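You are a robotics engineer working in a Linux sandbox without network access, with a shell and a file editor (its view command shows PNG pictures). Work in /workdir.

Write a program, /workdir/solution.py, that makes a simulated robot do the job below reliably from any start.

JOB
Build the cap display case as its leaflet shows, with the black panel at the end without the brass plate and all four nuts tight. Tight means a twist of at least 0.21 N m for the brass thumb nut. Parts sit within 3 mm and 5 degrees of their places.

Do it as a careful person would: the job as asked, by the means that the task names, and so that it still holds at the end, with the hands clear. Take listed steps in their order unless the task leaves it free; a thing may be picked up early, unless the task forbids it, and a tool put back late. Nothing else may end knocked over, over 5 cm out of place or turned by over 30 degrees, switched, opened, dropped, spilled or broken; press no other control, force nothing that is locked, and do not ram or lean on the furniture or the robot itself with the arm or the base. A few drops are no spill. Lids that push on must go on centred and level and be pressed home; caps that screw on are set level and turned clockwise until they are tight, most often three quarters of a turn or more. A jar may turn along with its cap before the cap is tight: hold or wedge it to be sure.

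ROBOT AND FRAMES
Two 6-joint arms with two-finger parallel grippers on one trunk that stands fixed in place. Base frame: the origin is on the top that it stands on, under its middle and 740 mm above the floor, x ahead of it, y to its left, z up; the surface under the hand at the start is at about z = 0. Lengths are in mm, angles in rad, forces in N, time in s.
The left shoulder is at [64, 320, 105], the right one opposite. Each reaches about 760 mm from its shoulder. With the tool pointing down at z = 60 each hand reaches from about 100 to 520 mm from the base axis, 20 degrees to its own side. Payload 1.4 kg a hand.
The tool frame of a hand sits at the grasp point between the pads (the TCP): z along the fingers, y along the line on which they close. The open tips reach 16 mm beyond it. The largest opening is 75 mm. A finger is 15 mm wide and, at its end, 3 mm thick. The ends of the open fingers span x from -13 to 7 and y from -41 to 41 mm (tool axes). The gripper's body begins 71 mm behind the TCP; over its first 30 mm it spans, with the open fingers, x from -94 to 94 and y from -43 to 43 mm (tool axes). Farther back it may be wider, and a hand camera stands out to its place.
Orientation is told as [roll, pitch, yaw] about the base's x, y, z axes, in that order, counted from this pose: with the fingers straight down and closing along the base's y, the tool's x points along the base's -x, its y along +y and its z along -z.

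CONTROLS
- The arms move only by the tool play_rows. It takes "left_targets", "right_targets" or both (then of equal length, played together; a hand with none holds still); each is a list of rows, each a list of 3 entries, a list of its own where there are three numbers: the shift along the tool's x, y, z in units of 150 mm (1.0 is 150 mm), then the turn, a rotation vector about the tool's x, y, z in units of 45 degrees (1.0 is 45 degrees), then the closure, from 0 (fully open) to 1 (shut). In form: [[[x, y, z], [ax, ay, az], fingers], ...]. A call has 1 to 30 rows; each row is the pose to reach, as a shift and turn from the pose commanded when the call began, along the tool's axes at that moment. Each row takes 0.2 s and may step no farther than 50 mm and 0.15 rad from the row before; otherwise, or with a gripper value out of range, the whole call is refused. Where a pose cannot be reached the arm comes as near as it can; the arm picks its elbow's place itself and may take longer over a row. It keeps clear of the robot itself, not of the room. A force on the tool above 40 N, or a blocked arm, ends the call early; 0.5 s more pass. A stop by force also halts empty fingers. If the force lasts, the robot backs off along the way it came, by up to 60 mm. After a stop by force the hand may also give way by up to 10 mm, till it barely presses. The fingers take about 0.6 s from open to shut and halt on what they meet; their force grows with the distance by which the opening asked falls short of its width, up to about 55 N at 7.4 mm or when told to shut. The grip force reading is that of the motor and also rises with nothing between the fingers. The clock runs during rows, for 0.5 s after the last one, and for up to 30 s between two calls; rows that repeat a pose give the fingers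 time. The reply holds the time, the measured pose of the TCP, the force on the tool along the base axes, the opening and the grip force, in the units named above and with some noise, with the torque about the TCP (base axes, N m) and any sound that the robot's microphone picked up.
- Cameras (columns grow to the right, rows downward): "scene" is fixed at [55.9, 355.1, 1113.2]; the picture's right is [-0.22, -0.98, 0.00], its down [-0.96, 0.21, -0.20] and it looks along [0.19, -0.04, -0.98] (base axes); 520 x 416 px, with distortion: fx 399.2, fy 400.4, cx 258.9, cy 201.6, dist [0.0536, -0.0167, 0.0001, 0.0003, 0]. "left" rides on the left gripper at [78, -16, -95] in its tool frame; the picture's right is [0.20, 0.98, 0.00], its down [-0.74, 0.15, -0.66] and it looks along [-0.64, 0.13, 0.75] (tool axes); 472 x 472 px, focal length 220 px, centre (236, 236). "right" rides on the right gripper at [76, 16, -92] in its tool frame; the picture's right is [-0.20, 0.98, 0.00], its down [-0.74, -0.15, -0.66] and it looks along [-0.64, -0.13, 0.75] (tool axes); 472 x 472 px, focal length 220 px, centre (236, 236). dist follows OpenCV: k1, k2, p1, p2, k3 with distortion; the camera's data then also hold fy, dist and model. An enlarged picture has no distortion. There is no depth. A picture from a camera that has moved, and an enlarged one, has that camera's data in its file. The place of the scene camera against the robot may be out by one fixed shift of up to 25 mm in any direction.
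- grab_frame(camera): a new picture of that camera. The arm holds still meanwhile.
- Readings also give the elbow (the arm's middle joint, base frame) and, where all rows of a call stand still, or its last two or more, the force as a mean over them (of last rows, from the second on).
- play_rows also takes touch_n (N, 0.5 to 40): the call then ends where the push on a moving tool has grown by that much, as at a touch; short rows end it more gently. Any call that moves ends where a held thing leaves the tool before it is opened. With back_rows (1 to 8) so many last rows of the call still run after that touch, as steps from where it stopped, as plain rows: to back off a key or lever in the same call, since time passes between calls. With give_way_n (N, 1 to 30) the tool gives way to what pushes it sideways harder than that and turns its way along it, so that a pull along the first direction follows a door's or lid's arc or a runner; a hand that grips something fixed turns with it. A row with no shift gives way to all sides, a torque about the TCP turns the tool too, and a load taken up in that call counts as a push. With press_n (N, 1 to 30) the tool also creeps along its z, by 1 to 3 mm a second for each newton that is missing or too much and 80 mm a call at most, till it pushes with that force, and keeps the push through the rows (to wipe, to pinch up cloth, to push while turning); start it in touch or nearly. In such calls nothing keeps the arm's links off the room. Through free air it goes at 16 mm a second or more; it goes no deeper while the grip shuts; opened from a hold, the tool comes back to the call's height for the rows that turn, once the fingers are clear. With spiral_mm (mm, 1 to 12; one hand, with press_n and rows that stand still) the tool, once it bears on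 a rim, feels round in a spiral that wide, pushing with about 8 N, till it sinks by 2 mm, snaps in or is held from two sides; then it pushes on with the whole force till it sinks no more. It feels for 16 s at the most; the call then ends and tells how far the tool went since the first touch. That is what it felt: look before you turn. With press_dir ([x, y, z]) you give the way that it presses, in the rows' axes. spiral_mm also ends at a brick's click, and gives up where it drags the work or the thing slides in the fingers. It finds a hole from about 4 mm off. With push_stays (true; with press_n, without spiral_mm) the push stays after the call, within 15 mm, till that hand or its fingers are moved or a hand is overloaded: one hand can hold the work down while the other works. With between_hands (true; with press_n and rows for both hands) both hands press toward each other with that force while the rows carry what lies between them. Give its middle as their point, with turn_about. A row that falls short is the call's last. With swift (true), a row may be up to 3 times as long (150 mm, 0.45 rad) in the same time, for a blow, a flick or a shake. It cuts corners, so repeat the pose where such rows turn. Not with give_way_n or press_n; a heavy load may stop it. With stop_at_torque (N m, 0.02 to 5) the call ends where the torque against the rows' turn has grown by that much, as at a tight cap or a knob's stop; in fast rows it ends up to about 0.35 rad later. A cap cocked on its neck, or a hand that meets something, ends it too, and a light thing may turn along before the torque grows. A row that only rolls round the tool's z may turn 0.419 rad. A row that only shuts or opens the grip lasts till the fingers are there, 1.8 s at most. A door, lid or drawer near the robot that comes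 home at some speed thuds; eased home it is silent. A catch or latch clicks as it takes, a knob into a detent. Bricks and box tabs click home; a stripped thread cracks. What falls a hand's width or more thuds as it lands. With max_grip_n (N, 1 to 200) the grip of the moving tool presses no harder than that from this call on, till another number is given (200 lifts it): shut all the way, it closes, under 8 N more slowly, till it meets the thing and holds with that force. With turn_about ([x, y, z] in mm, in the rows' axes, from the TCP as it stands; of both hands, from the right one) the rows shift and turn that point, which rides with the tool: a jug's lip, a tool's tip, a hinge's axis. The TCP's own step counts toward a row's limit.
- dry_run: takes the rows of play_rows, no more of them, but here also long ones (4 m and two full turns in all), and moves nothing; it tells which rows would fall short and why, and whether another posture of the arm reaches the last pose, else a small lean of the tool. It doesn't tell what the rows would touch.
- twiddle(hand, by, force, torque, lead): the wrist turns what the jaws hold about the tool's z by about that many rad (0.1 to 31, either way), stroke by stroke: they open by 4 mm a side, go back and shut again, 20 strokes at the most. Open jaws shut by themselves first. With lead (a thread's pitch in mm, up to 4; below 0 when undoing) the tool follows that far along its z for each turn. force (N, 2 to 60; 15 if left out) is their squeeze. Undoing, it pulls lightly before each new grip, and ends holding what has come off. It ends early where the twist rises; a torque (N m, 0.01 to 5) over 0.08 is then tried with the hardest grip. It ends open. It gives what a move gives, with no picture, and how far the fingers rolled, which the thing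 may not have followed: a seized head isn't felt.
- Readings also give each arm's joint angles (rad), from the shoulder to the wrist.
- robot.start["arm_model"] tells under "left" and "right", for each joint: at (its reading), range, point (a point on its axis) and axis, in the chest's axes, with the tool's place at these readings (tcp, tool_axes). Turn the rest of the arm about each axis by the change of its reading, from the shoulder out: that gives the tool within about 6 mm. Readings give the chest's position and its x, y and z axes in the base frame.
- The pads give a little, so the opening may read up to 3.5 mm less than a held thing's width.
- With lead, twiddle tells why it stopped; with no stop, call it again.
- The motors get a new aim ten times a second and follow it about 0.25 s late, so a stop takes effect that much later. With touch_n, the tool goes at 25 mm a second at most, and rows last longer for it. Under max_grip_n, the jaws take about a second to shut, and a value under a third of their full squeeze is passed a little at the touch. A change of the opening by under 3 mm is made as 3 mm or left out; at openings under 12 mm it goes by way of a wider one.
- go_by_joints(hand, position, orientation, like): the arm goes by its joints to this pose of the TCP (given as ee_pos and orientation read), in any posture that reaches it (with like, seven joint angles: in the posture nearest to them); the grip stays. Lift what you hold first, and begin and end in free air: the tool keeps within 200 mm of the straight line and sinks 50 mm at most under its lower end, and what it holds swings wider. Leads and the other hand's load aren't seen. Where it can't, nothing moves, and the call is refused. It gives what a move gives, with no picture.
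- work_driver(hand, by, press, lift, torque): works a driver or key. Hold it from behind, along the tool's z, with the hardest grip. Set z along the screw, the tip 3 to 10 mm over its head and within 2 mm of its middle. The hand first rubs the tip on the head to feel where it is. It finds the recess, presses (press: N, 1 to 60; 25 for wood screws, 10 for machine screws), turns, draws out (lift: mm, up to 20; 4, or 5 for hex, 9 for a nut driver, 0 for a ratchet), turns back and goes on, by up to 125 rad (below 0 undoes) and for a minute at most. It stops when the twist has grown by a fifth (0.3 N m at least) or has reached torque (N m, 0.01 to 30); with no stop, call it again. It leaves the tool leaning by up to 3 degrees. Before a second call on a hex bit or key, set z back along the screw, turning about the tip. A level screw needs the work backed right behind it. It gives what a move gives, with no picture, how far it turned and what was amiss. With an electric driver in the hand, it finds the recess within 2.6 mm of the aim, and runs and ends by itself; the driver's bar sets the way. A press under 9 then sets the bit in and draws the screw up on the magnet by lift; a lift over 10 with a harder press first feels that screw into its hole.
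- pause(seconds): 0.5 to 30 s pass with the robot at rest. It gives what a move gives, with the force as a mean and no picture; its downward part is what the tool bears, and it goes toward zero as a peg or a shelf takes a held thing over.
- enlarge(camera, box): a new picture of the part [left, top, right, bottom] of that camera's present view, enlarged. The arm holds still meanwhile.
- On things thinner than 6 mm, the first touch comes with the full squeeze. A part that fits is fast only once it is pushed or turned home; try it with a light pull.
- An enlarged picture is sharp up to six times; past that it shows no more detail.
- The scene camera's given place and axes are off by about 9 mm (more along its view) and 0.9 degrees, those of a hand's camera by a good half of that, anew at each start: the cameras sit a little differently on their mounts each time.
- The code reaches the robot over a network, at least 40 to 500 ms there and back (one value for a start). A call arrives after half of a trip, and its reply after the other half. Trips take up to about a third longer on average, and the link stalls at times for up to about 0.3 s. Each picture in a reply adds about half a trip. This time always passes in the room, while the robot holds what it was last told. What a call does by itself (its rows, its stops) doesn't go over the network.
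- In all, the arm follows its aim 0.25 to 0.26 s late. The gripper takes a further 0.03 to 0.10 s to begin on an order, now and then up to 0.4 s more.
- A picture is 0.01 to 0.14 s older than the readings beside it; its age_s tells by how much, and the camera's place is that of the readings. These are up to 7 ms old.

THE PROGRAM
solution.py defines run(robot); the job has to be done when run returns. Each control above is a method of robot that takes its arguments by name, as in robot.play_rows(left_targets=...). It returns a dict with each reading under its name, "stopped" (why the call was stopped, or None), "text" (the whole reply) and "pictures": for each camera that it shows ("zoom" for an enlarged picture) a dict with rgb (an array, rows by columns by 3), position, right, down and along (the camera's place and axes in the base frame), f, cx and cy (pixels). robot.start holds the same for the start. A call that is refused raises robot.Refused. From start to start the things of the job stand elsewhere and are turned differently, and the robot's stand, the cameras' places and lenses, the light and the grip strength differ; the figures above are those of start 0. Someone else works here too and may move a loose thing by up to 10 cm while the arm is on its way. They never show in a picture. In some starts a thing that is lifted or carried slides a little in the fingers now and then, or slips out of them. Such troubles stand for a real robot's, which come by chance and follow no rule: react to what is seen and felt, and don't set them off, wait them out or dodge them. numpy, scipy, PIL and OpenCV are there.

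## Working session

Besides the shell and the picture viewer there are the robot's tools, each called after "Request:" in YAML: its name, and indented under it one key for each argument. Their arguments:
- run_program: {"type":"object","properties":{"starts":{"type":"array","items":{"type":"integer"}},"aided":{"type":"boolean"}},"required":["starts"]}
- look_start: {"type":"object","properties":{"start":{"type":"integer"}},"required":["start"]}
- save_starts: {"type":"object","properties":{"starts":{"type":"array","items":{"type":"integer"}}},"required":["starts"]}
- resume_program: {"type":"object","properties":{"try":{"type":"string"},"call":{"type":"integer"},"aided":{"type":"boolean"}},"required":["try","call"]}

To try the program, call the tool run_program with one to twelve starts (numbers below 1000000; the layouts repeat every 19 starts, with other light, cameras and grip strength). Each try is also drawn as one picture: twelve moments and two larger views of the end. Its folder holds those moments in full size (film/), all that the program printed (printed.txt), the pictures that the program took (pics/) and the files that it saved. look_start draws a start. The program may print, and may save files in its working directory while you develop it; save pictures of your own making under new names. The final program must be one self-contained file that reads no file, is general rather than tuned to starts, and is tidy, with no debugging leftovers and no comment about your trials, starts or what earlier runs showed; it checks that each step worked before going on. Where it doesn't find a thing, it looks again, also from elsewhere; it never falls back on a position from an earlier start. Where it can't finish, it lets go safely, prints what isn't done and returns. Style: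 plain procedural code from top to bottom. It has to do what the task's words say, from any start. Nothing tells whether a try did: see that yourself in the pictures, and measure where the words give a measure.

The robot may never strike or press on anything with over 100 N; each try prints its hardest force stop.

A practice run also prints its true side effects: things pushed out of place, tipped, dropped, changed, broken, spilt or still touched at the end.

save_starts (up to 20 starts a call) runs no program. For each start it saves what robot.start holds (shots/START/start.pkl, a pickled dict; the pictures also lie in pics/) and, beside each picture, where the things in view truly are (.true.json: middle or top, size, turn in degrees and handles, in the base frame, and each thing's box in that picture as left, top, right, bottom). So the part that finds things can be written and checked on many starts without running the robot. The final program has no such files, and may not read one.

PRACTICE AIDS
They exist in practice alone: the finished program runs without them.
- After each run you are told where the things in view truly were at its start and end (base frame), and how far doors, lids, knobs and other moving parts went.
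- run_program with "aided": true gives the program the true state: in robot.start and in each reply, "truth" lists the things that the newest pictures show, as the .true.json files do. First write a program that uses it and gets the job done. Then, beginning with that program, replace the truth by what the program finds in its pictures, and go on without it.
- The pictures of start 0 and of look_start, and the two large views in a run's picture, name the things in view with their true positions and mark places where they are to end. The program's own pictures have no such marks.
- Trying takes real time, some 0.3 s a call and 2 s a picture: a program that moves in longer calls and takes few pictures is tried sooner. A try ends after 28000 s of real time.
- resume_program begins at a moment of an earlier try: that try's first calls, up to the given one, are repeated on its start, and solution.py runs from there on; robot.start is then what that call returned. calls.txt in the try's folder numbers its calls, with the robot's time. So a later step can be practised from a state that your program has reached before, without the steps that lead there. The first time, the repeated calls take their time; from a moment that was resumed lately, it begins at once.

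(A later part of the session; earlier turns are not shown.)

```bash
cd /workdir; cat src/p6* src/p7*
```

```text
# ---------------------------------------------------------------- finding things

OTHER = {'left': 'right', 'right': 'left'}
PARKED = {'left': 1.2, 'right': -0.55}


def lookouts(arm):
    """Postures high over the table from which the hand's camera can look, and the world as seen from each."""
    postures, points, side = [], hand_points(arm), SIDE[arm['hand']]
    while len(postures) < 2500:
        reach, bearing, z, tilt, heading, roll = arm['dice'].uniform([130, -1.3, 190, 0.1, -1.0, -1.7],
                                                                     [420, 1.9, 340, 0.87, 1.0, 1.7])
        place = shoulder(arm['hand']) * [1, 1, 0] + rz(side * bearing) @ [reach, 0, z]
        T = pointing(place, tilt, side * bearing + heading, roll)
        hand = apply(T, points)
        inside = hand[:, 2].min() > ABOVE_ALL + 12 and hand[:, 0].max() < 470 and hand[:, 1].min() > -480
        if inside and norm(hand[:, :2]).min() > 110 and leeway(arm, T) > 0.11:
            postures.append(joints_for(arm, T))
    return np.array(postures), np.array([inv(lens_at(arm, q)) for q in postures])


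def viewpoints(arm, points, count, favour):
    """Postures that differ much from each other and together show the points, in a short order."""
    postures, eyes = arm['lookouts']
    seen = np.einsum('nij,pj->npi', eyes[:, :3, :3], points) + eyes[:, None, :3, 3]
    u, v = np.moveaxis(seen[..., :2] / np.maximum(seen[..., 2:], 1), -1, 0)
    worth = ((abs(u) < 0.97) & (v > -0.97) & (v < -0.08)) / (norm(seen) + 100)
    novelty, luck, chosen = np.ones(len(postures)), favour * arm['dice'].uniform(0.85, 1, len(postures)), []
    for _ in range(count):
        k = (worth.sum(1) * novelty * luck).argmax()
        worth = worth * np.where(worth[k] > 0, 0.6, 1)
        novelty = np.minimum(novelty, norm((postures - postures[k]) * [1.5, 2, 2, 2, 1, 0.6]) / 2)
        chosen.append(postures[k])
    order = [arm['aim']]
    while chosen:
        order.append(chosen.pop(norm(np.array(chosen) - order[-1]).argmin()))
    return order[1:]


def look_round(arm, points, count, close_ups=(), favour=1.0):
    rise(arm)
    shots = []
    for q in viewpoints(arm, points, count, favour):
        travel(arm, q, rest=2)
        shots.append(shoot(arm, close_ups))
    return shots


def portions(kind, T):
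    """The parts of a thing that get an enlarged picture each."""
    box = apply(T, kind['box'])
    return [box[:8], box[4:]] if len(box) > 8 else [box]


def stand_by(arm, T):
    """Brings the empty hand to a pose high over the table, unless it is there."""
    if abs(joints_for(arm, T) - arm['aim']).max() > 1e-6:
        rise(arm)
        travel(arm, joints_for(arm, T))


def park(arm, bearing=None):
    """Puts the hand out of the way, high up and to its own side."""
    bearing = PARKED[arm['hand']] if bearing is None else bearing
    stand_by(arm, pointing(shoulder(arm['hand']) + rz(bearing) @ [230, 0, 165], 0.55, bearing))


def alone(job, hand):
    """Gives an arm, with the other one out of its way."""
    park(job[OTHER[hand]])
    return job[hand]


def looker(job, kind, y):
    return alone(job, 'left' if y > kind['border'] else 'right')


def near(T, distance):
    """The area round a pose."""
    return T[0, 3] - distance, T[0, 3] + distance, T[1, 3] - distance, T[1, 3] + distance, yaw_of(T)


def overview(job, kind, area, levels):
    """Enlarged pictures from the scene camera that together show the area."""
    park(job['right'])
    park(job['left'], -0.7 if area[2] + area[3] > 700 else None)
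    robot, shots, reach = job['left']['robot'], [], kind['size']
    whole, eye = job['scene picture'], job['scene camera']
    xs, ys = (np.linspace(low - reach, high + reach, int((high - low + 2 * reach) / (220 * kind['step'])) + 2)
              for low, high in (area[:2], area[2:4]))
    for x, y in itertools.product(zip(xs, xs[1:]), zip(ys, ys[1:])):
        spots = project(whole, apply(inv(eye), corners(x, y, np.add(levels, kind['height']))))
        box = np.clip([spots.min(0) - 3, spots.max(0) + 3], 0, whole['rgb'].shape[1::-1]).astype(int)
        if (box[1] - box[0]).min() > 20:
            picture = robot.enlarge(camera='scene', box=box.ravel().tolist())['pictures']['zoom']
            shots.append(dict(pictures=[picture], eye=eye, hidden=np.zeros(picture['rgb'].shape[:2], bool)))
    keep('over_' + kind['name'].split()[0], shots)
    return shots


def survey(job, kind, area, levels, views):
    """Shots of an area: so many by a hand's camera or, for no views, those of the scene camera."""
    log('SURVEY', kind['name'], views, np.array(area), levels)
    if not views:
        return overview(job, kind, area, levels)
    spots = corners(np.linspace(*area[:2], 8), np.linspace(*area[2:4], 8), np.add(levels, kind['height']))
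    shots = look_round(looker(job, kind, np.mean(area[2:4])), spots, views)
    keep('survey_' + kind['name'].split()[0], shots, area=area, levels=levels)
    return shots


def brightness(shots, points):
    """The median of the green light at the points, relative to each picture as a whole."""
    values = []
    for shot in shots:
        seen, level = apply(inv(shot['eye']), points), np.median(shot['pictures'][0]['rgb'][..., 1])
        for picture in shot['pictures'][1:]:
            u, v = np.round(project(picture, seen[in_sight(shot, seen, picture)])).astype(int).T
            values += list(picture['rgb'][v, u, 1] / level)
    return np.median(values) if values else np.nan


def other_panel(shots, kind, T, agree):
    """Whether the panel that was fitted at T is one of the other colour, or a shorter one."""
    if kind['dark'] != (brightness(shots, apply(T, kind['tops'])) < 0.68):
        log('bright %.2f' % brightness(shots, apply(T, kind['tops'])))
        return True
    ends = [T @ shift(x, 0, 0) for x in (-48, 48) if kind is LONG]
    fits = (fit(shots, SHORT['shape'], end, [0.003] * 3 + [5, 1, 1], (6, 3, 2, 1.5)) for end in ends)
    return any(share > agree + 0.08 for _, share, _ in fits)


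def examine(shots, kind, guess, height_doubt):
    """Fits a thing near guess.  Gives its pose, and how surely it is there by its edges and its pattern."""
    reaches = (12, 8, 5, 3, 2, 1.5) if kind['step'] > 2 else (6, 4, 3, 2, 1.5)
    T, agree = best_fit(shots, kind, guess, [*kind['lean'], 0.1, 8, 8, height_doubt], reaches)
    check('locate', kind, T, agree, shots, guess)
    if 'dark' in kind and other_panel(shots, kind, T, agree):
        log('other panel')
        return T, 0.0
    if 'plain' in kind:
        log('pattern %.2f' % pattern_score(shots, kind, T))
        agree -= 0.15 * np.clip(1 - pattern_score(shots, kind, T) / kind['plain'], 0, 1)
    return T, agree


def locate(arm, kind, guess, height_doubt=0.5):
    """Looks closely at a thing that should be near guess, and once more if in doubt.
    Gives its pose or None, and the shots."""
    shots, T = [], guess
    for _ in range(2):
        shots += look_round(arm, apply(T, np.vstack([kind['box'], kind['tops']])), 3, portions(kind, T))
        T, proof = examine(shots, kind, T, height_doubt)
        if proof < kind['sure'] + 0.2:
            for start in likely_places(shots, kind, near(guess, 0.6 * kind['apart']), [guess[2, 3] - kind['rests']], 1):
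                T, proof = max((T, proof), examine(shots, kind, start, height_doubt), key=lambda result: result[1])
        if not -0.15 < proof - kind['sure'] < 0.05:
            break
    return T if proof > kind['sure'] else None, shots


def search(job, kind, count, home, last, others=(), allowed=lambda T: True):
    """Finds the poses of so many things of a kind, apart from the others: where they were last, else round
    there on whatever they may have come to stand, else in their home area, in ever more pictures."""
    found, seen, levels = [], [], kind['levels'] if last else (0,)

    def is_new(T, failed=()):
        tried = any(norm((T - other)[:3, 3]) < kind['apart'] / 2 for other in failed)
        return allowed(T) and not tried and all(norm((T - other)[:2, 3]) > kind['apart'] for other in [*others, *found])

    def is_at(guess):
        T, shots = locate(looker(job, kind, guess[1, 3]), kind, guess, 2 if last else 0.5)
        seen.extend(shots)
        if T is None or not is_new(T):
            return False
        found.append(T)
        return True

    areas = [near(T, 130) for T in last if not (is_new(T) and is_at(T))] + [home]
    for views, area in itertools.product((10, 0, 16), areas):
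        if len(found) < count:
            shots, failed = survey(job, kind, area, levels, views), []
            seen.extend(shots if views else [])
            while shots and len(found) < count and len(failed) < 3:
                places = likely_places(seen if views else shots, kind, area, levels, 10)
                guess = next((T for T in places if is_new(T, failed)), None)
                if guess is None:
                    break
                if not is_at(guess):
                    failed.append(guess)
    if len(found) < count:
        raise Trouble(f"the {kind['name']} is not to be seen")
    return found


# ---------------------------------------------------------------- choosing a grasp

def room(arm, T, tops):
    """How far the hand's camera and carriage stay from things that stand as high as tops."""
    side = SIDE[arm['hand']]
    balls = np.vstack([[(85, -17.5 * side, -103), (55, -8 * side, -120)], corners((-75, -10), (-32, 0, 32), (-75,))])
    gaps = apply(T, balls)[:, None] - tops
    gaps[..., 2] = np.maximum(gaps[..., 2], 0)
    return norm(gaps).min() - 20


def finger_room(T, opening, tops):
    """How far the open fingertips stay from things that stand higher than they are."""
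    tips = apply(T, corners((-3,), (-opening / 2 - 2, opening / 2 + 2), (12,)))
    return norm((tips[:, None] - tops[tops[:, 2] > tips[0, 2]])[..., :2]).min(initial=99) - 9


def ease(arm, T, tops, drop):
    """How easily the hand stays at T and rises straight from there; negative where it can't."""
    return min(min(leeway(arm, up(part * drop) @ T) for part in (0, 0.5, 1)), (room(arm, T, tops) - 4) / 80, 0.3)


def ease_of_taking(arm, kind, T, tops, lift):
    return min(ease(arm, T, tops, lift), finger_room(T, kind['opening'], tops) / 25)


def pivoted(T, angle):
    """The tool turned about the line on which its pads close, toward upright."""
    return T @ shift(*PADS) @ pose(ry(angle)) @ shift(*-PADS)


def best_pivot(arm, T, tops, drop):
    """The ease of coming down by drop to T with the hand pivoted on its post as suits best, and that angle."""
    angles = np.arange(0, 41, 8) * DEG
    return max((min(ease(arm, pivoted(T, angle), tops, drop), 0.1) - angle / 50, angle) for angle in angles)


def ease_of_putting(arm, kind, T, tops, drop):
    """The ease of coming down to T.  On a post the hand may pivot for the second and the last third of the way."""
    straight, third = ease(arm, T, tops, drop), drop / 3
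    if kind is not POST or straight > 0.08:
        return straight
    first = ease(arm, up(2 * third) @ T, tops, third)
    return min(first, *(best_pivot(arm, up(low) @ T, tops, third)[0] for low in (third, 0))) if first > 0 else first


def choose_grasp(arm, kind, place, seat, tops, lift, drop):
    """The best way to take a thing from place and put it at seat: its ease, the grasp, and the seat turned
    by the thing's symmetry.  The hand rises straight by lift at the one and comes down by drop at the other.
    The arm's whim lets it choose another way that is nearly as good."""
    best = -9, None, None
    for grasp in kind['grasps']:
        x, y, z = apply(grasp, PADS)
        price = 0.06 * np.arccos(-grasp[2, 2]) + np.hypot(x, y) / 2000 + (z - kind['box'][:, 2].max()) / 800
        taking = ease_of_taking(arm, kind, place @ grasp, tops, lift) - price
        for k in range(kind['fold'] if taking > best[0] else 0):
            turned = seat @ flat(0, 0, 2 * np.pi * k / kind['fold'])
            putting = ease_of_putting(arm, kind, turned @ grasp, tops, drop) - price
            worth = min(taking, putting) + 0.02 * (max(taking, putting) - 0.3)
            worth -= max(worth, 0) * arm['whim'] * arm['dice'].random()
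            if worth > best[0]:
                best = worth, grasp, turned
    return best
```

```bash
cd /workdir; cat src/p8*
```

```text
# ---------------------------------------------------------------- taking and putting

def tops_but(job, thing):
    return np.vstack([apply(other['pose'], other['kind']['tops']) for other in job['things'] if other is not thing])


def close_in(arm, goal):
    """Comes down the last stretch with open fingers."""
    glide(arm, up(14) @ goal, 10, rest=1)
    trim(arm)
    settle(arm, goal, 1.2)


def hover(arm, thing, grasp, opening):
    """Brings the open hand over a thing for a last look that it is still there."""
    kind = thing['kind']
    set_grip(arm, opening)
    go_to(arm, up(45) @ thing['pose'] @ grasp)
    shot = shoot(arm, portions(kind, thing['pose']))
    doubt, changes = [*np.divide(kind['lean'], 6), 0.01, 1.2, 1.2, 0.2], [kind.get('sways', []) + LATTICE]
    T, agree = best_fit([shot], dict(kind, changes=changes), thing['pose'], doubt, (6, 4, 3, 2, 1.5))
    check('hover', kind, T, agree, [shot], thing['pose'])
    if agree < kind['sure'] - 0.15:
        raise Trouble(f"the {kind['name']} is no longer in its place")
    thing['pose'] = T


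def holds(arm, width):
    return arm['grip'] == 1 and max(width - 4.5, 0.8) < arm['width'] < width + 3


def check_hold(arm, kind):
    if not holds(arm, kind['width']):
        log('WIDTH', arm['width'])
        raise Trouble(f"the {kind['name']} is not in the fingers")


def grip_thing(arm, thing, grasp):
    hover(arm, thing, grasp, thing['kind']['opening'])
    close_in(arm, thing['pose'] @ grasp)
    set_grip(arm, 0)
    log('gripped', arm['width'], six_of(inv(thing['pose'] @ grasp) @ tool_now(arm)) * [57, 57, 57, 1, 1, 1])
    check_hold(arm, thing['kind'])


def take(arm, thing, grasp):
    """Grips a thing and lifts it off."""
    kind = thing['kind']
    grip_thing(arm, thing, grasp)
    arm['thing'], arm['held'] = thing, inv(grasp)
    arm['bias'] = arm['bias'] + give(arm, arm['aim'], apply(arm['held'], kind['box'].mean(0)), [0, 0, kind['weight']])
    glide(arm, up(30) @ thing['pose'] @ grasp, 6, rest=1)
    log('lifted', (tool_now(arm) - tool_aim(arm))[:3, 3], arm['force'], arm['width'])
    check_hold(arm, kind)
    trim(arm)


def let_go(arm, opening):
    relax(arm)
    set_grip(arm, opening)
    arm['thing'] = None
    glide(arm, up(30) @ tool_aim(arm), 8)


def haul(arm, goal):
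    """Pulls what the fingers hold along the table, leading the joints more and more till it follows."""
    for _ in range(30):
        left = (goal - tool_now(arm))[:2, 3]
        if norm(left) < 3.5:
            return
        if norm(arm['force']) > 28:
            break
        trim(arm, 1)
        arm['aim'] = arm['q']
        glide(arm, shift(*-left * max(1 - 18 / norm(left), 0), 0) @ goal, 8, rest=1)
    log('haul', left, tool_now(arm)[2, 3] - goal[2, 3], arm['bias'] * 1000, arm['force'], arm['torque'])
    raise Trouble('it does not slide')


def shot_at_case(job, arm, close_ups):
    """A shot whose camera's place is put right by where the case shows in it, and how well the case agrees."""
    shot, case = shoot(arm, close_ups), job['case']['pose']
    seen, agree = best_fit([shot], job['case']['kind'], case, [0.002] * 3 + [1.2] * 3, (5, 3, 2, 1.5))
    check('case_' + arm['hand'], job['case']['kind'], seen, agree, [shot], case)
    return dict(shot, eye=case @ inv(seen) @ shot['eye']), agree


def fit_load(shots, kind, tool, held):
    """The pose of a held thing, which may have slid down or pivoted between the pads, and its agreement."""
    slides = [up(-z) for z in np.arange(0, kind['tops'][:, 2].max() - apply(inv(held), PADS)[2] + 9, 4)]
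    pivots = [inv(held) @ pivoted(np.eye(4), angle * DEG) @ held for angle in (-4, 4, -8, 8)]
    best, T, agree = tool @ held, None, -1
    for changes in slides, pivots:
        for guess in [best @ change for change in changes]:
            seen, share, _ = fit(shots, kind['shape'], guess, [0.02] * 3 + [2] * 3, (8, 5, 3, 2, 1.5))
            if share > agree + 0.015:
                best, T, agree = guess, seen, share
    return T, agree


def look_at_load(job, arm, targets):
    """Finds how the arm holds its load, as the hands' cameras show it against the case.
    A nut is too well hidden for the other hand's camera."""
    kind, guess = arm['thing']['kind'], tool_now(arm) @ arm['held']
    close_ups = [target + corners((-20, 20), (-20, 20), (-15, 25)) for target in targets] + portions(kind, guess)
    arms = [arm] if kind is NUT else [arm, job[OTHER[arm['hand']]]]
    shots, case_agrees = zip(*[shot_at_case(job, each, close_ups) for each in arms])
    T, agree = fit_load(shots, kind, tool_now(arm), arm['held'])
    check('held', kind, T, agree, shots, guess, held=arm['held'])
    if len(arms) > 1 and max(case_agrees) < 0.3:
        raise Trouble('the plinth is no longer in its place')
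    if agree < 0.35:
        raise Trouble(f"the {kind['name']} is not to be seen in the fingers")
    arm['held'] = inv(tool_now(arm)) @ T


def hold_over(arm, seat, height):
    """Holds the load still at a height over its seat."""
    go_to(arm, up(height + 4) @ seat @ inv(arm['held']))
    trim(arm)
    settle(arm, up(height) @ seat @ inv(arm['held']), 2)
    check_hold(arm, arm['thing']['kind'])


def bring_over(job, arm, seat, entry, tips):
    """Brings the load to just over entry, with a look at it from higher up and another from there.
    Gives the tool's pose with the load seated, and its tips in the tool's frame."""
    gaps = [gap for gap in range(14, 33, 2) if leeway(arm, up(entry + gap + 4) @ seat @ inv(arm['held'])) > 0.01]
    go_to(arm, up(entry + max(gaps, default=8) + 4) @ seat @ inv(arm['held']))
    check_hold(arm, arm['thing']['kind'])
    look_at_load(job, arm, apply(up(entry) @ seat, tips))
    hold_over(arm, seat, entry + 8)
    look_at_load(job, arm, apply(up(entry) @ seat, tips))
    return seat @ inv(arm['held']), apply(arm['held'], tips)


def off_line(arm, seated, tips):
    """How far these points of the tool are, at the most, beside their places when the tool is at seated."""
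    return norm((apply(tool_now(arm), tips) - apply(seated, tips))[:, :2]).max()


def height_over(arm, seated, tips):
    """How high these points of the tool are over their places when the tool is at seated."""
    return (apply(tool_now(arm), tips) - apply(seated, tips))[:, 2]


def displaced(seated, tips, moves):
    """The tool's pose seated, changed so that its points tips make these moves (as nearly as they can)."""
    points = apply(seated, tips)
    middle, moves = points.mean(0), np.broadcast_to(moves, points.shape)
    levers = np.vstack([np.cross(lever, np.eye(3)) for lever in points - middle])
    turn = np.linalg.lstsq(levers, (moves - moves.mean(0)).ravel(), rcond=None)[0]
    return shift(*middle + moves.mean(0)) @ pose(rot(turn)) @ shift(*-middle) @ seated


def stir(arm, seated, tips, radius):
    """Presses the held thing down lightly, moves it round in a circle and turns it to and fro."""
    level, middle = up(height_over(arm, seated, tips).mean() - 1.5) @ seated, apply(seated, tips).mean(0)
    twist, path = radius / (norm(tips - tips.mean(0)).max() + 60), []
    for turn in np.linspace(0, 4 * np.pi, 26):
        part = min(turn / 2, 1, 2 * np.pi - turn / 2)
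        move = flat(*(middle + rz(turn) @ [radius * part, 0, 0])[:2], part * twist * np.sin(1.5 * turn))
        path.append(joints_for(arm, move @ shift(*-middle[:2], 0) @ level))
    play(arm, path, give(arm, arm['q'], tips.mean(0), [0, 0, -3.5]))


def lower(arm, seated, tips, low, patience=5):
    """Lowers the held thing to at most low over its seat, stirring it where it stalls.  Tells whether it got there."""
    stalls = 0
    while True:
        height = height_over(arm, seated, tips).max()
        log('lower %.1f' % height, (apply(tool_now(arm), tips) - apply(seated, tips)).round(1).tolist()[:2], arm['force'], arm['width'])
        if off_line(arm, seated, tips) > 8:
            return False
        if height < low:
            return True
        glide(arm, up(max(height - 24, low - 6)) @ seated, 3 if height < low + 10 else 5, rest=1)
        if height_over(arm, seated, tips).max() > max(height - 1.5, low):
            stalls += 1
            if stalls > patience:
                return False
            log('STIR', stalls, height_over(arm, seated, tips))
            stir(arm, seated, tips, 2 + stalls)


def feed(arm, seated, tips, entry, depth):
    """Lowers the load by depth onto the rod or peg that ends at entry; where it stalls, tries a little beside."""
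    ahead = rz(yaw_of(seated @ pose(DOWN)))
    for aside in (-0.3, 0), (-1.8, 0), (1.2, 0), (-0.5, 1.3), (-0.5, -1.3), (-3.3, 0), (2.7, 0):
        beside = shift(*ahead @ [*aside, 0]) @ seated
        settle(arm, up(entry + 3) @ beside, 0.5 if len(tips) == 1 else 1, tips)
        if lower(arm, beside, tips, entry - depth, 1):
            return
        log('PECK', aside)
    raise Trouble('it does not go on')


def thread_panel(arm, seated, tips, entry):
    """Feeds a panel's far corner into its slot, and then the near one."""
    along = seated[:3, :3] @ (tips[0] - tips[1]) / norm(tips[0] - tips[1])
    axes = np.array([along, np.cross([0, 0, 1], along), [0, 0, 1]])

    def corners_now():
        return (apply(tool_now(arm), tips) - apply(seated, tips)) @ axes.T - [0, 0, entry]

    def held_at(ahead, sides, heights):
        return displaced(seated, tips, np.c_[[ahead] * 2, sides, np.add(heights, entry)] @ axes)

    def sweep(ahead, swings, heights):
        turns = np.linspace(0, 2 * np.pi, int(4 * max(swings)) + 5)
        play(arm, [joints_for(arm, held_at(ahead, np.sin(turn) * np.array(swings), heights)) for turn in turns])

    def drops(corner, ahead, sides, heights):
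        glide(arm, held_at(ahead, sides, heights), 3, rest=1)
        log('corner', corner, sides, corners_now().round(1).tolist(), arm['force'])
        if corners_now()[corner, 2] > -3.5:
            sweep(ahead, (5 - 5 * corner, 5), heights)
            log('swept', corners_now().round(1).tolist(), arm['force'])
        return corners_now()[corner, 2] < -3.5

    for ahead, side in (-1, 0), (-2, 0), (-3, 1.2), (-3, -1.2):
        settle(arm, held_at(ahead, (side, side), (3, 14)), 0.6, tips[:1])
        if drops(0, ahead, (side, side), (-8, 3)):
            break
    else:
        raise Trouble('the panel does not go into its far slot')
    for side in 0, 0, 1.2, -1.2:
        glide(arm, held_at(1, (0, side), (-9, 4)), 3)
        sweep(3.5, (2.5, 0), (-9, 4))
        ahead, far_side, _ = corners_now()[0]
        log('pushed', corners_now().round(1).tolist(), arm['force'])
        settle(arm, held_at(ahead, (far_side, side), (-9, 3)), 0.7, tips[1:])
        if drops(1, ahead + 2, (far_side, side), (-13, -8)):
            return
    raise Trouble('the panel does not go into its near slot')


def thread(job, arm, seat, entry, tips):
    """Brings the load's tips onto their rods or into their slots, which begin at entry over the seat,
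    and a low thing all the way down, a tall one a third of the way."""
    seated, spots = bring_over(job, arm, seat, entry, tips)
    if len(tips) == 2:
        thread_panel(arm, seated, spots, entry)
    else:
        feed(arm, seated, spots, entry, 4.5)
    if not lower(arm, seated, spots, 2 * entry / 3 + 4 if entry > 50 else 4.5):
        raise Trouble('it does not go down')
    if entry > 50:
        look_at_load(job, arm, apply(up(entry) @ seat, tips))
        log('half way %.1f' % off_line(arm, seat @ inv(arm['held']), apply(arm['held'], tips)))
        if off_line(arm, seat @ inv(arm['held']), apply(arm['held'], tips)) > 10.5:
            raise Trouble('it has gone down beside its place')


def guide_post(arm, seat, tops, stage):
    """Guides the held post down its rod in two stages.  Before each the hand pivots on it as far as the arm needs."""
    for low in stage, 0:
        angle = best_pivot(arm, up(low) @ seat @ inv(arm['held']), tops, stage)[1]
        log('pivot', angle / DEG)
        if angle:
            set_grip(arm, 0, 10)
            glide(arm, pivoted(tool_aim(arm), angle), 8, rest=2)
            set_grip(arm, 0)
        post = pivoted(tool_now(arm), -angle) @ arm['held']
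        arm['held'] = inv(tool_now(arm)) @ flat(*seat[:2, 3], yaw_of(post), post[2, 3])
        lower(arm, seat @ inv(arm['held']), PADS[None], low + 4.5)


def keep_trying(arm, action):
    """Does something with the load in the hand, again where it fails while the load is still there."""
    for left in 3, 2, 1, 0:
        try:
            return action()
        except Trouble:
            log('AGAIN', sys.exc_info()[1])
            if not left or not holds(arm, arm['thing']['kind']['width']):
                raise


def carry(job, arm, thing, seat, lift, entry, tips):
    """Takes a thing and puts it at seat.  Its points tips have to be threaded from entry over the seat on."""
    kind, tops = thing['kind'], tops_but(job, thing)
    _, grasp, seat = choose_grasp(arm, kind, thing['pose'], seat, tops, lift, entry + 8)
    log('grasp', kind['name'], '%.2f tilt %.0f' % (_, np.arccos(-grasp[2, 2]) / DEG), apply(grasp, PADS))
    take(arm, thing, grasp)
    tips = tips[np.argsort(-apply(arm['held'], tips)[:, 2])]
    keep_trying(arm, lambda: thread(job, arm, seat, entry, tips) if entry else hold_over(arm, seat, 8))
    thing['pose'], arm['thing'] = seat, None
    if kind is POST:
        guide_post(arm, seat, tops, entry / 3)
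    else:
        lower(arm, seat @ inv(arm['held']), apply(arm['held'], tips), 4.5)
    log('DOWN' if height_over(arm, seat @ inv(arm['held']), apply(arm['held'], tips)).max() < 4.5 else 'NOT DOWN')
    let_go(arm, kind['opening'])


def set_again(job, arm, thing, seat, tips):
    """Takes a tall thing that is on its rod or in its slots already, turns it true and sets it down."""
    kind, yaw = thing['kind'], yaw_of(thing['pose'])
    seat = flat(*seat[:2, 3], yaw - wrap(yaw - yaw_of(seat), 2 * np.pi / kind['fold']), seat[2, 3])
    grasp = choose_grasp(arm, dict(kind, fold=1), thing['pose'], seat, tops_but(job, thing), 30, 30)[1]
    take(arm, thing, grasp)
    glide(arm, up(30) @ seat @ grasp, 6, rest=1)
    thing['pose'], arm['thing'] = seat, None
    lower(arm, seat @ grasp, apply(inv(grasp), tips), 4.5)
    let_go(arm, kind['opening'])


def put_back(arm):
    """Sets the load back upright where it was taken; where it stalls, tries a little beside."""
    place, foot = arm['thing']['pose'], [(0, 0, arm['thing']['kind']['box'][:, 2].min() + 8)]
    seated = flat(*apply(place, foot)[0, :2], yaw_of(place), place[2, 3]) @ inv(arm['held'])
    tips = apply(arm['held'], foot)
    go_to(arm, up(50) @ seated)
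    trim(arm)
    for aside in 0, 2, -2, 4, -4, 0:
        settle(arm, up(45) @ seated @ shift(0, aside, 0), 0.7, tips)
        log('PUT BACK', aside)
        if lower(arm, seated @ shift(0, aside, 0), tips, 4.5, 1):
            return


def put_down(arm):
    """Puts back what the hand still holds, and opens it.  A thing that it has lost is taken to be under it."""
    thing = arm['thing']
    if thing and holds(arm, thing['kind']['width']):
        put_back(arm)
    elif thing:
        under = tool_now(arm) @ arm['held']
        if norm((under - thing['pose'])[:2, 3]) > 12:
            thing['pose'] = flat(*under[:2, 3], yaw_of(under), thing['kind']['rests'])
    if arm['grip'] == 1:
        let_go(arm, min(arm['width'] + 20, 75))
    rise(arm)


def confirm(job, arm, thing):
    """Checks in a picture, and if in doubt in more, that a thing sits where it was put."""
    kind, seat = thing['kind'], thing['pose']

    def in_place(T):
        return norm((inv(seat) @ T)[:3, 3] * [kind['width'] > 5, 1, 1]) < 4
    shot, _ = shot_at_case(job, arm, portions(kind, seat))
    T, agree, _ = fit([shot], kind['shape'], seat, [0.004] * 3 + [1.5] * 3, (4, 3, 2, 1.5))
    check('confirm', kind, T, agree, [shot], seat)
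    if agree > kind['sure'] and in_place(T):
        return
    by_edges = {key: value for key, value in kind.items() if key != 'plain'}
    T, _ = locate(arm, dict(by_edges, changes=[[up(z) for z in (4, 8, 12, 16)]]), seat, 8)
    if T is None or not in_place(T):
        thing['pose'] = seat if T is None else T
        raise Trouble(f"the {kind['name']} does not sit in its place")


# ---------------------------------------------------------------- screwing

def best_stroke(arm, seat, tops):
    """The tilt, and the first and last heading, with which the hand swings farthest round a rod."""
    headings = np.arctan2(*(seat[:3, 3] - shoulder(arm['hand']))[1::-1]) + np.arange(55, -56, -5) * DEG
    strokes = []
    for tilt in np.arange(15, 41, 5) * DEG:
        easy = [ease(arm, seat @ nut_grasp(tilt, heading), tops, 20) > 0.06 for heading in headings]
        labels, count = ndimage.label(easy)
        strokes += [(tilt, *headings[labels == k + 1][[0, -1]]) for k in range(count)]
    if not strokes:
        raise Trouble('the rod is out of reach')
    return max(strokes, key=lambda stroke: stroke[1] - stroke[2] - 0.6 * stroke[0])


def swing(arm, nut_place, tilt, start, end, push=0.0):
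    """Swings the hand round the nut's axis from one heading to another."""
    headings = np.linspace(start, end, int(abs(end - start) / 0.135) + 2)
    play(arm, [joints_for(arm, nut_place @ nut_grasp(tilt, heading)) for heading in [*headings[1:], end]], push)


def start_nut(job, arm, seat, tilt, heading, last):
    """Sets the held nut on the tip of its rod, turns it in under a light push and feels that the thread holds it."""
    seated, tips = bring_over(job, arm, seat, ROD_TOP - seat[2, 3], np.zeros((1, 3)))
    feed(arm, seated, tips, ROD_TOP - seat[2, 3], 2.2)
    level, places = up(height_over(arm, seated, tips)[0]) @ seated, []
    for side in 7, -7, 0:
        glide(arm, level @ shift(0, side, 0), 4, rest=1)
        places.append(apply(tool_now(arm), tips)[0])
    log('captive', norm(places[0] - places[1]))
    if norm(places[0] - places[1]) > 8:
        raise Trouble('the nut does not sit on its rod')
    swing(arm, up(THREAD_TURNS) @ seat, tilt, heading, last, give(arm, arm['q'], PADS, [0, 0, -4]))
    turned, height = tool_aim(arm), apply(tool_now(arm), tips)[0, 2]
    glide(arm, up(9) @ turned, 4, rest=1)
    rise_by = apply(tool_now(arm), tips)[0, 2] - height
    log('pulled %.1f from %.1f' % (rise_by, height - seat[2, 3]), arm['force'])
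    if rise_by > 6.5:
        raise Trouble('the thread does not take the nut')
    glide(arm, turned, 4, rest=1)


def screw_down(arm, seat, turns, tilt, first, last):
    """Turns a nut down its rod, about so many turns: in whole strokes with a light grip, then bit by bit
    till the twist says that it is tight.  The hand begins at the last heading of a stroke."""
    while turns > -THREAD_TURNS - 1:
        place, near_end = up(max(turns, 0)) @ seat, turns < 0.9
        set_grip(arm, 38)
        swing(arm, place, tilt, last, first)
        trim(arm, 0.4)
        set_grip(arm, 0, 200 if near_end else 15)
        check_hold(arm, NUT)
        headings = np.linspace(first, last, int((first - last) / (7 * DEG)) + 2 if near_end else 2)
        for start, end in zip(headings, headings[1:]):
            turns -= (start - end) / (2 * np.pi)
            swing(arm, place, tilt, start, end)
            log('twist %.2f' % turns, arm['torque'][2], arm['width'])
            if near_end and arm['torque'][2] > 0.46:
                return
    raise Trouble('the nut does not get tight')
```

```bash
cd /workdir; cat src/p9*; cat src/dev.py; cat mk.sh
```

```text
# ---------------------------------------------------------------- finding the parts

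PLINTH_AREA, LID_AREA = (220, 430, 60, 400, 0), (200, 460, -260, 160, 0)
POST_AREA, BLOCK_AREA = (20, 450, 400, 780, 0), (280, 680, 420, 800, 0)
PANEL_AREA, NUT_AREA = (180, 500, 300, 680, 0), (60, 660, -440, 140, 0)


def parts(job, kind, built=False):
    return [thing for thing in job['things'] if thing['kind'] is kind and thing['built'] == built]


def learn_errors(job, hand):
    """Finds the plinth and learns an arm's errors from pictures of it."""
    surveys = (survey(job, PLINTH, PLINTH_AREA, (0,), views) for views in (0, 8, 14))
    for guess in (T for shots in surveys if shots for T in likely_places(shots, PLINTH, PLINTH_AREA, (0,), 1)):
        arm, points = alone(job, hand), apply(guess, corners((-150, 0, 150), (-100, 0, 100), (PLINTH_TOP,)))
        shots = look_round(arm, points, 20, portions(PLINTH, guess))
        case = calibrate(arm, shots, guess)
        log('cal', hand, np.array(DEV['cal']), guess[:2, 3], yaw_of(guess) / DEG, None if case is None else np.r_[case[:2, 3], yaw_of(case) / DEG], arm['fault'][:6])
        if case is None: keep('cal_' + hand, shots)  # dev
        if case is not None:
            arm['lookouts'] = lookouts(arm)
            return case
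    raise Trouble('the plinth is not to be seen clearly')


def plate_end(arm, case):
    """Tells at which end of the plinth the brass plate is: -1 for the near one, 1 for the far one."""
    spots = apply(case, corners((-164.5,), np.linspace(-60, 60, 25), (11, 15, 19)))
    sights = np.array([inv(eye @ case)[:3, 3] for eye in arm['lookouts'][1]]) - [-164.5, 0, 15]
    facing, shots = np.maximum(-sights[:, 0], 0) / norm(sights), []
    for _ in range(3):
        shots += look_round(arm, spots, 3, favour=facing ** 3)
        yellow, known = top_view(shots, NUT['tint'], spots.reshape(25, 3, 3))
        contrast = yellow[7:18].mean() - (yellow[:4].mean() + yellow[21:].mean()) / 2
        log('plate', contrast, known.mean())
        keep('plate', shots)
        if known.all() and contrast > 0.1:
            return -1
    if not known.all():
        raise Trouble("the plinth's end is not to be seen")
    return 1


def get_ready(job):
    """Learns the errors of both arms and of the scene camera, and where the plinth is."""
    left, right = job['left'], job['right']
    for arm in left, right:
        if 'lookouts' not in arm:
            play(arm, [arm['q'] - [0, 0.5 * part, 0, 0, 0, 0] for part in eased(8)])
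            restart_command(arm)
            arm['lookouts'] = lookouts(arm)
    case = job['case']['pose'] = learn_errors(job, 'left')
    DEV['frame'] = case.copy()
    job['plate'] = plate_end(left, case)
    shots = overview(job, PLINTH, near(case, 40), (0,))
    for guess in likely_places(shots, PLINTH, near(case, 70), (0,), 1):
        seen, agree, _ = fit(shots, PLINTH['shape'], guess, [0.015, 0.015, 0.05, 10, 10, 25], (14, 10, 7, 5, 3, 2))
        check('scene', PLINTH, seen, agree, shots, case)
        if agree > 0.3:
            job['scene camera'] = case @ inv(seen) @ job['scene camera']
    right['fault'][:6] = six_of(case @ inv(learn_errors(job, 'right')) @ nudge(right['fault'][:6]))
    right['lookouts'] = lookouts(right)


def find_case(job):
    """Looks where the plinth is now, and takes all that is on it to have moved along."""
    before = job['case']['pose']
    T = search(job, job['case']['kind'], 1, PLINTH_AREA, [before])[0]
    for thing in job['things']:
        if thing['built'] or (abs((inv(before) @ thing['pose'])[:2, 3]) < (164, 116)).all():
            thing['pose'] = flat(*T[:2, 3], yaw_of(T)) @ inv(before) @ thing['pose']


def find(job, kind, count, home, allowed=lambda T: True):
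    """Finds those of so many parts that are not built in yet."""
    last, built = ([thing['pose'] for thing in parts(job, kind, state)] for state in (False, True))
    found = search(job, kind, count - len(built), home, last, built, allowed)
    job['things'] = [thing for thing in job['things'] if thing['kind'] is not kind or thing['built']]
    job['things'] += [dict(kind=kind, pose=T, built=False) for T in found]


def find_posts(job):
    find(job, POST, 4, POST_AREA)


def find_block(job):
    find(job, BLOCK, 1, BLOCK_AREA)


def find_panels(job):
    """Finds the long panels first, and then the small ones in the other slots of the same rack."""
    find(job, LONG, 2, PANEL_AREA)
    longs = [panel['pose'] for panel in parts(job, LONG)]

    def fits(T):
        (x, _), gap = (inv(longs[0]) @ T)[:2, 3], min(abs((inv(long) @ T)[1, 3]) for long in longs)
        in_rack = gap > 20 and abs(x) < 20 and abs(wrap(yaw_of(T) - yaw_of(longs[0]), np.pi)) < 0.07
        return in_rack or T[2, 3] > PLINTH_TOP + PANEL_HEIGHT - 5
    for kind in SHORT, BLACK:
        find(job, kind, 1, near(longs[0], 140), fits)


def find_lid(job):
    find(job, LID, 1, LID_AREA)
    lid_moved(job)


def the_lid(job):
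    return next(thing for thing in job['things'] if thing['kind'] is LID)


def ground_under(job, T):
    """The height of what a thing at T lies on: the lid, the plinth or the table."""
    heights = [0.0]
    for thing, top in (the_lid(job), LID_THICK), (job['case'], PLINTH_TOP):
        x, y, z = (inv(thing['pose']) @ T)[:3, 3]
        if abs(x) < 164 and abs(y) < 116 and z > top - 12:
            heights.append(thing['pose'][2, 3] + top)
    return max(heights)


def find_nuts(job):
    find(job, NUT, 4, NUT_AREA, lambda T: norm((T - the_lid(job)['pose'])[:2, 3]) > 25)
    for nut in parts(job, NUT):
        nut['pose'] = flat(*nut['pose'][:2, 3], yaw_of(nut['pose']), ground_under(job, nut['pose']))


def find_parts(job):
    for finder in find_posts, find_block, find_panels, find_lid, find_nuts:
        finder(job)


# ---------------------------------------------------------------- making room

WORK_PLACE, LID_PLACE = flat(310, 95, 15 * DEG), flat(356, -163, 9 * DEG)


def on_lid(lid_pose, nut):
    """Whether a nut lies on the lid, clear of its knob and its holes."""
    x, y, z = (inv(lid_pose) @ nut['pose'])[:3, 3]
    return abs(x) < 120 and abs(y) < 85 and z > -5 and np.hypot(x, y) > 55


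def on_rod(job, nut, rod):
    x, y, z = (inv(job['case']['pose']) @ nut['pose'])[:3, 3]
    return np.hypot(x - rod[0], y - rod[1]) < 4.5 and z > POST_TOP - 5


def gather_nuts(job):
    """Lays the nuts on the lid, which will bring them within the left hand's reach."""
    lid, nuts = the_lid(job)['pose'], parts(job, NUT)
    places = [lid @ shift(*spot) for spot in corners((-60, 60), (-48, 48), (LID_THICK,))]
    for nut in nuts:
        if not on_lid(lid, nut) and not any(on_rod(job, nut, rod) for rod in RODS):
            place = max(places, key=lambda T: min(min(norm((T - other['pose'])[:2, 3]), 60) for other in nuts))
            tops = tops_but(job, nut)
            hand = max(SIDE, key=lambda hand: choose_grasp(job[hand], NUT, nut['pose'], place, tops, 60, 8)[0])
            carry(job, alone(job, hand), nut, place, 60, 0, np.zeros((1, 3)))


def lid_moved(job):
    """Takes the nuts on the lid to have come along with it since this was last done."""
    now = the_lid(job)['pose']
    for nut in parts(job, NUT):
        if on_lid(job['lid pose'], nut):
            nut['pose'] = now @ inv(job['lid pose']) @ nut['pose']
    job['lid pose'] = now


def slide_lid(job):
    """Slides the lid, with the nuts on it, out of the plinth's way."""
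    gather_nuts(job)
    arm, lid = alone(job, 'right'), the_lid(job)
    grasp = choose_grasp(arm, dict(LID, fold=1), lid['pose'], LID_PLACE, tops_but(job, lid), 40, 40)[1]
    grip_thing(arm, lid, grasp)
    haul(arm, pose(lid['pose'][:3, :3], LID_PLACE[:3, 3]) @ grasp)
    glide(arm, LID_PLACE @ grasp, 8, rest=1)
    let_go(arm, LID['opening'])
    T, _ = locate(arm, LID, LID_PLACE)
    lid['pose'] = LID_PLACE if T is None else T
    lid_moved(job)
    if T is None:
        raise Trouble('the lid is not where it was slid to')


def drag_plinth(job, handle, thickness, move):
    """Drags the plinth by its peg or a rod; handle is the point of it for the pads."""
    arm, case = alone(job, 'left'), job['case']
    start, way, tops = apply(case['pose'], handle), np.arctan2(move[1], move[0]), tops_but(job, case)

    def grip_with(tilt, side):
        return pointing(start, tilt * DEG, way + side * DEG) @ shift(*-PADS)

    def worth(choice):
        eases = [ease(arm, shift(*part * move, 0) @ grip_with(*choice), tops, 50) for part in (0, 0.5, 1.1)]
        return min(*eases, 0.15) - choice[0] / 1000 - abs(abs(choice[1]) - 90) / 1000
    grip = grip_with(*max(itertools.product((0, 10, 20, 30), (-120, -90, -60, 60, 90, 120)), key=worth))
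    log('drag', handle, move, 'tilt', np.arccos(-grip[2, 2]) / DEG, ease(arm, grip, tops, 50), ease(arm, shift(*move, 0) @ grip, tops, 50))
    grasp = inv(case['pose']) @ grip
    hover(arm, case, grasp, 36)
    close_in(arm, case['pose'] @ grasp)
    set_grip(arm, 0)
    log('gripped', arm['width'])
    if not holds(arm, thickness):
        raise Trouble('the plinth is not in the fingers')
    haul(arm, shift(*move, 0) @ grip)
    lever = (start - case['pose'][:3, 3])[:2]
    turn = (lever[0] * move[1] - lever[1] * move[0]) / (135 ** 2 + lever @ lever)
    case['pose'] = flat(*apply(tool_now(arm), PADS)[:2], yaw_of(case['pose']) + turn) @ shift(-handle[0], -handle[1], 0)
    let_go(arm, 36)
    find_case(job)


def move_plinth(job):
    """Brings the plinth to where the left hand reaches all four rods from above."""
    pivot, rod = (80, 54, 0), (*RODS[2], 118)
    for tolerance in range(8, 16):
        case = job['case']['pose']
        off, turn = (apply(WORK_PLACE, pivot) - apply(case, pivot))[:2], wrap(yaw_of(WORK_PLACE) - yaw_of(case))
        log('plinth', six_of(inv(WORK_PLACE) @ case) * [57, 57, 57, 1, 1, 1], off, turn / DEG)
        if norm(apply(case, PLINTH['tops'])[:, :2] - apply(WORK_PLACE, PLINTH['tops'])[:, :2]).max() < tolerance:
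            return
        rod_off = (apply(WORK_PLACE, rod) - apply(case, rod))[:2]
        if norm(off) > 6 + 60 * abs(turn) or norm(rod_off) < 6:
            drag_plinth(job, (-job['plate'] * PEG_OFFSET, 0, 35), 12.0, off)
        else:
            drag_plinth(job, rod, 5.5, rod_off)
    raise Trouble('the plinth does not come to a place where the arm reaches all of it')


# ---------------------------------------------------------------- building

WATCHING = {'left': pointing((320, 340, 260), 55 * DEG, -40 * DEG, -30 * DEG),
            'right': pointing((240, -170, 310), 55 * DEG, 70 * DEG)}


def build_in(job, hand, kind, seat, lift, entry, tips):
    """Puts a part at its seat on the plinth while the other hand's camera watches.
    One that is there already but not down is taken up again."""
    arm, seat, things = job[hand], job['case']['pose'] @ seat, parts(job, kind)
    stand_by(job[OTHER[hand]], WATCHING[OTHER[hand]])

    def worth(thing):
        return choose_grasp(arm, kind, thing['pose'], seat, tops_but(job, thing), lift, entry + 8)[0]
    begun = [thing for thing in things if norm((thing['pose'] - seat)[:2, 3]) < 6]
    thing = max(begun or things, key=worth)
    if begun and -5 < thing['pose'][2, 3] - seat[2, 3] < entry - 50:
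        set_again(job, arm, thing, seat, np.array(tips, float))
    else:
        carry(job, arm, thing, seat, lift, entry, np.array(tips, float))
    confirm(job, arm, thing)
    thing['built'] = True


def add_to_case(job, edges, place):
    """Makes a part's edges count as the case's from now on."""
    kind = job['case']['kind']
    job['case']['kind'] = dict(kind, shape=joined(kind['shape'], edges, place))


def put_block(job):
    build_in(job, 'left', BLOCK, flat(-job['plate'] * PEG_OFFSET, 0, 0, PLINTH_TOP), 40, 18, [(0, 0, 0)])


def put_post(job, rod):
    build_in(job, 'left', POST, flat(*rod, 0, POST_TOP), 70, 142, [(0, 0, -POST_HEIGHT)])
    add_to_case(job, post_shape(2.0), (*rod, POST_TOP))


def put_panel(job, kind, seat):
    ends = corners((kind['box'][:, 0].min(), kind['box'][:, 0].max()), (0,), (-PANEL_HEIGHT,))
    build_in(job, 'left', kind, up(PLINTH_TOP + PANEL_HEIGHT) @ seat, 130, 120, ends)


def put_end_panel(job, kind):
    end = job['plate'] * (-1 if kind is BLACK else 1)
    put_panel(job, kind, flat(146 * end, 0, np.pi / 2))


def put_lid(job):
    gather_nuts(job)
    lift = max(170 - the_lid(job)['pose'][2, 3], 30)
    build_in(job, 'right', LID, up(POST_TOP), lift, ROD_TOP - POST_TOP, [(*rod, 0) for rod in RODS])
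    lid_moved(job)
    add_to_case(job, frame_shape(), (0, 0, POST_TOP))


def put_nut(job, rod):
    """Takes a nut from the lid, sets it on the rod and turns it tight.  One that is on the rod is turned on."""
    gather_nuts(job)
    arm, seat = alone(job, 'left'), flat(*apply(job['case']['pose'], (*rod, 0))[:2], 0, NUT_SEAT)
    nut = min(parts(job, NUT), key=lambda nut: norm((nut['pose'] - seat)[:3, 3]))
    tops = tops_but(job, nut)
    tilt, first, last = best_stroke(arm, seat, tops)
    heading = (2 * first + last) / 3
    grasp = nut_grasp(tilt, heading)
    log('stroke', np.array([tilt, heading, first, last]) / DEG)
    if on_rod(job, nut, rod):
        turns = 0.8
        set_grip(arm, NUT['opening'])
        go_to(arm, up(30) @ seat @ nut_grasp(tilt, last))
        close_in(arm, up(turns) @ seat @ nut_grasp(tilt, last))
    else:
        turns = THREAD_TURNS - (heading - last) / (2 * np.pi)
        places = [flat(*nut['pose'][:2, 3], turn, NUT_SEAT) for turn in np.linspace(-1.5, 1.5, 21)]
        nut['pose'] = max(places, key=lambda T: ease_of_taking(arm, NUT, T @ grasp, tops, 40) - abs(yaw_of(T)) / 50)
        take(arm, nut, grasp)
        keep_trying(arm, lambda: start_nut(job, arm, seat, tilt, heading, last))
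    nut['pose'], arm['thing'] = seat, None
    screw_down(arm, seat, turns, tilt, first, last)
    let_go(arm, NUT['opening'])
    confirm(job, arm, nut)
    nut['built'] = True


# ---------------------------------------------------------------- the job

def plan():
    """The steps in their order: what each does, its function and arguments, and how its parts are found again."""
    steps = [('finding the plinth', get_ready, (), ()), ('finding the parts', find_parts, (), ()),
             ('gathering the nuts', gather_nuts, (), (find_lid, find_nuts)),
             ('sliding the lid aside', slide_lid, (), (find_lid, find_nuts)),
             ('setting the plinth ready', move_plinth, (), (find_case,)),
             ('the cap block', put_block, (), (find_case, move_plinth, find_block))]
    steps += [(f'post {n}', put_post, (RODS[k],), (find_case, find_posts)) for n, k in enumerate((0, 3, 1, 2), 1)]
    steps += [(f"the {kind['name']}", put_end_panel, (kind,), (find_case, find_panels)) for kind in (SHORT, BLACK)]
    steps += [('long panel 1', put_panel, (LONG, flat(0, -98)), (find_case, find_panels)),
              ('long panel 2', put_panel, (LONG, flat(0, 98)), (find_case, find_panels)),
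              ('the lid', put_lid, (), (find_case, find_lid, find_nuts)),
              ('finding the closed case', find_case, (), ())]
    return steps + [(f'nut {n}', put_nut, (rod,), (find_case, find_nuts)) for n, rod in enumerate(RODS, 1)]


def failures(robot):
    return Trouble, robot.Refused, np.linalg.LinAlgError


def clear_hands(job):
    """Puts down what the hands hold and takes them out of the way."""
    for arm in job['left'], job['right']:
        for tries in range(4):
            try:
                arm['thing'] = arm['thing'] if tries < 2 else None
                put_down(arm)
                park(arm)
                break
            except failures(arm['robot']):
                log('CLEAR', sys.exc_info()[1])
                continue


def attempt(job, step, arguments, finders):
    """Does a step, looking anew after each failure.  Gives what went wrong in the end, or None."""
    problem = None
    for _ in range(5):
        job['left']['whim'] = job['right']['whim'] = 0.5 if problem else 0.0
        try:
            for finder in finders if problem else ():
                finder(job)
            step(job, *arguments)
            return None
        except failures(job['left']['robot']) as trouble:
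            log('TROUBLE', trouble)
            if DEV.get('halt') or problem == str(trouble) and 'not to be seen' in problem and 'fingers' not in problem: return str(trouble)  # dev
            problem = str(trouble)
            clear_hands(job)
    return problem


def run(robot):
    robot = Proxy(robot)  # dev
    case = dict(kind=PLINTH, pose=None, built=True)  # dev
    #final case, scene = dict(kind=PLINTH, pose=None, built=True), robot.start['pictures']['scene']
    job = {} if RESUME else {'scene picture': robot.start['pictures']['scene'], 'left': new_arm(robot, 'left'), 'right': new_arm(robot, 'right'), 'case': case, 'things': [case], 'scene camera': camera_pose(robot.start['pictures']['scene'])}  # dev
    #final job = {'left': new_arm(robot, 'left'), 'right': new_arm(robot, 'right'), 'case': case, 'things': [case],
    #final        'scene picture': scene, 'scene camera': camera_pose(scene)}
    first = restore(job, robot)  # dev
    steps = plan()
    for k, (_, step, arguments, finders) in enumerate(steps):
        if k < first: continue  # dev
        if k > LAST: break  # dev
        log('STEP', k, steps[k][0])
        problem = attempt(job, step, arguments, finders)
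        if problem:
            print(f"Not done: {', '.join(name for name, *_ in steps[k:])}; {problem}.")
            break
        checkpoint(job, k + 1)
    else:
        print('The case is built and its four nuts are tight.')
    clear_hands(job)
    finish()
import pickle, os, time, sys
np.set_printoptions(precision=2, suppress=True, linewidth=200)
DEV = dict(calls=0, truth={}, t0=time.time(), settle=[], n=0)
def log(*a):
    with open('out.txt', 'a') as f: print('[%d]' % DEV['calls'], *a, file=f)
class Proxy:
    def __init__(s, r):
        s.r = r; s.start = r.start; s.Refused = r.Refused; s.note(r.start)
        DEV['true0'] = DEV['truth'].get('case plinth', [None])[0]
    def note(s, r):
        new = {}
        for t in r.get('truth') or []: new.setdefault(t['name'], []).append(t)
        DEV['truth'].update(new)
    def __getattr__(s, n):
        f = getattr(s.r, n)
        def g(**k):
            DEV['calls'] += 1
            r = f(**k)
            DEV['last'] = r; s.note(r)
            if r.get('stopped'): log('STOPPED', n, r['stopped'])
            for key in r:
                if 'out of reach' in key or 'sound' in key or 'heard' in key: log('NOTE', key, r[key])
            return r
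        return g
NAMES = {'plinth': 'case plinth', 'plinth with posts': 'case plinth', 'case': 'case plinth', 'lid': 'case lid', 'nut': 'brass thumb nut', 'cap block': 'cap block', 'post': 'slotted post', 'short panel': 'short panel', 'black panel': 'back panel', 'long panel': 'long panel'}
def true_of(kind, T):
    p = DEV.get('true0')
    if not p or 'frame' not in DEV or NAMES[kind['name']] not in DEV['truth']: return ''
    M = DEV['frame'] @ inv(flat(*p['centre'][:2], np.radians(p['yaw'] + 90)))
    c = apply(T, kind['box'].mean(0))
    t = min(DEV['truth'][NAMES[kind['name']]], key=lambda t: norm(apply(M, t['centre']) - c))
    return 'err%s' % (apply(M, t['centre']) - c)[:2].round(0)
def pack(shots):
    return [dict(s, hidden=np.packbits(s['hidden']), pictures=[dict(p, rgb=cv2.imencode('.jpg', p['rgb'], [1, 95])[1]) for p in s['pictures']]) for s in shots]
def keep(tag, shots, **more):
    pickle.dump(dict(shots=pack(shots), **more), open('k%04d_%s.pkl' % (DEV['calls'], tag), 'wb'))
def check(tag, kind, T, agree, shots, guess, **more):
    d = six_of(inv(guess) @ T)
    log(tag, kind['name'], T[:3, 3].round(1), 'd', (d[:3] / DEG).round(1), d[3:].round(1), 'yaw %.1f' % (yaw_of(T) / DEG), 'lean', (T[:2, 2] / DEG).round(1), 'agree %.2f' % agree, true_of(kind, T))
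    if kind['name'] == 'plinth': more['shape'] = kind['shape']
    keep(tag + '_' + kind['name'].split()[0], shots, T=T, guess=guess, kind=kind['name'], **more)
def kinds(): return {k['name']: k for k in (PLINTH, LID, NUT, BLOCK, POST, SHORT, BLACK, LONG)}
def checkpoint(job, k):
    class P(pickle.Pickler):
        def persistent_id(s, o):
            if isinstance(o, Proxy): return 'robot'
            if isinstance(o, dict) and 'pattern' in o: return o['name']
    with open('state%d.pkl' % k, 'wb') as f: P(f).dump((job, k, {x: DEV.get(x) for x in ('calls', 'frame', 'true0')}))
    log('CHECKPOINT', k, 'real %.0f s' % (time.time() - DEV['t0']))
def load_state(path, robot=None):
    class U(pickle.Unpickler):
        def persistent_load(s, i): return robot if i == 'robot' else kinds().get(i, PLINTH)
    job, k, dev = U(open(path, 'rb')).load()
    for t in job['things']: t.setdefault('built', False)
    for h in SIDE: job[h].setdefault('whim', 0.0)
    for t in job['things']:
        if t['built'] and (t['kind'] is POST or t['kind'] is LID):
            place = (inv(job['case']['pose']) @ t['pose'])[:3, 3]
            add_to_case(job, post_shape(2.0) if t['kind'] is POST else frame_shape(), place)
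    return job, k, dev
def restore(job, robot):
    if not RESUME: return 0
    old, k, dev = load_state(RESUME, robot)
    job.update(old); DEV.update(dev)
    if 'scene picture' not in job:
        job['scene picture'] = pickle.load(open('/workdir/shots/%s/start.pkl' % RESUME.split('start')[1].split('/')[0], 'rb'))['pictures']['scene']
    if k > 1: job.setdefault('lid pose', the_lid(job)['pose'])
    return k + ('/027_' in RESUME and k > 15)
def finish():
    pickle.dump((DEV['settle'], DEV.get('stiff')), open('settle.pkl', 'wb'))
    print('calls', DEV['calls'], 'real %.0f' % (time.time() - DEV['t0']))


#!/bin/bash
# usage: mk.sh [state.pkl to resume from] [last step]
cd /workdir
{ cat src/p1.py; if [ -n "$1" ]; then echo "RESUME = '/workdir/runs/$1'"; else echo "RESUME = None"; fi; echo "LAST = ${2:-99}"; cat src/dev.py src/p2.py src/p3.py src/p4.py src/p5.py src/p6.py src/p7.py; [ -f src/p8.py ] && cat src/p8.py; cat src/p9.py; } > solution.py
python3 -c "import sys;sys.path.insert(0,'/workdir');import solution" && wc -l solution.py
```

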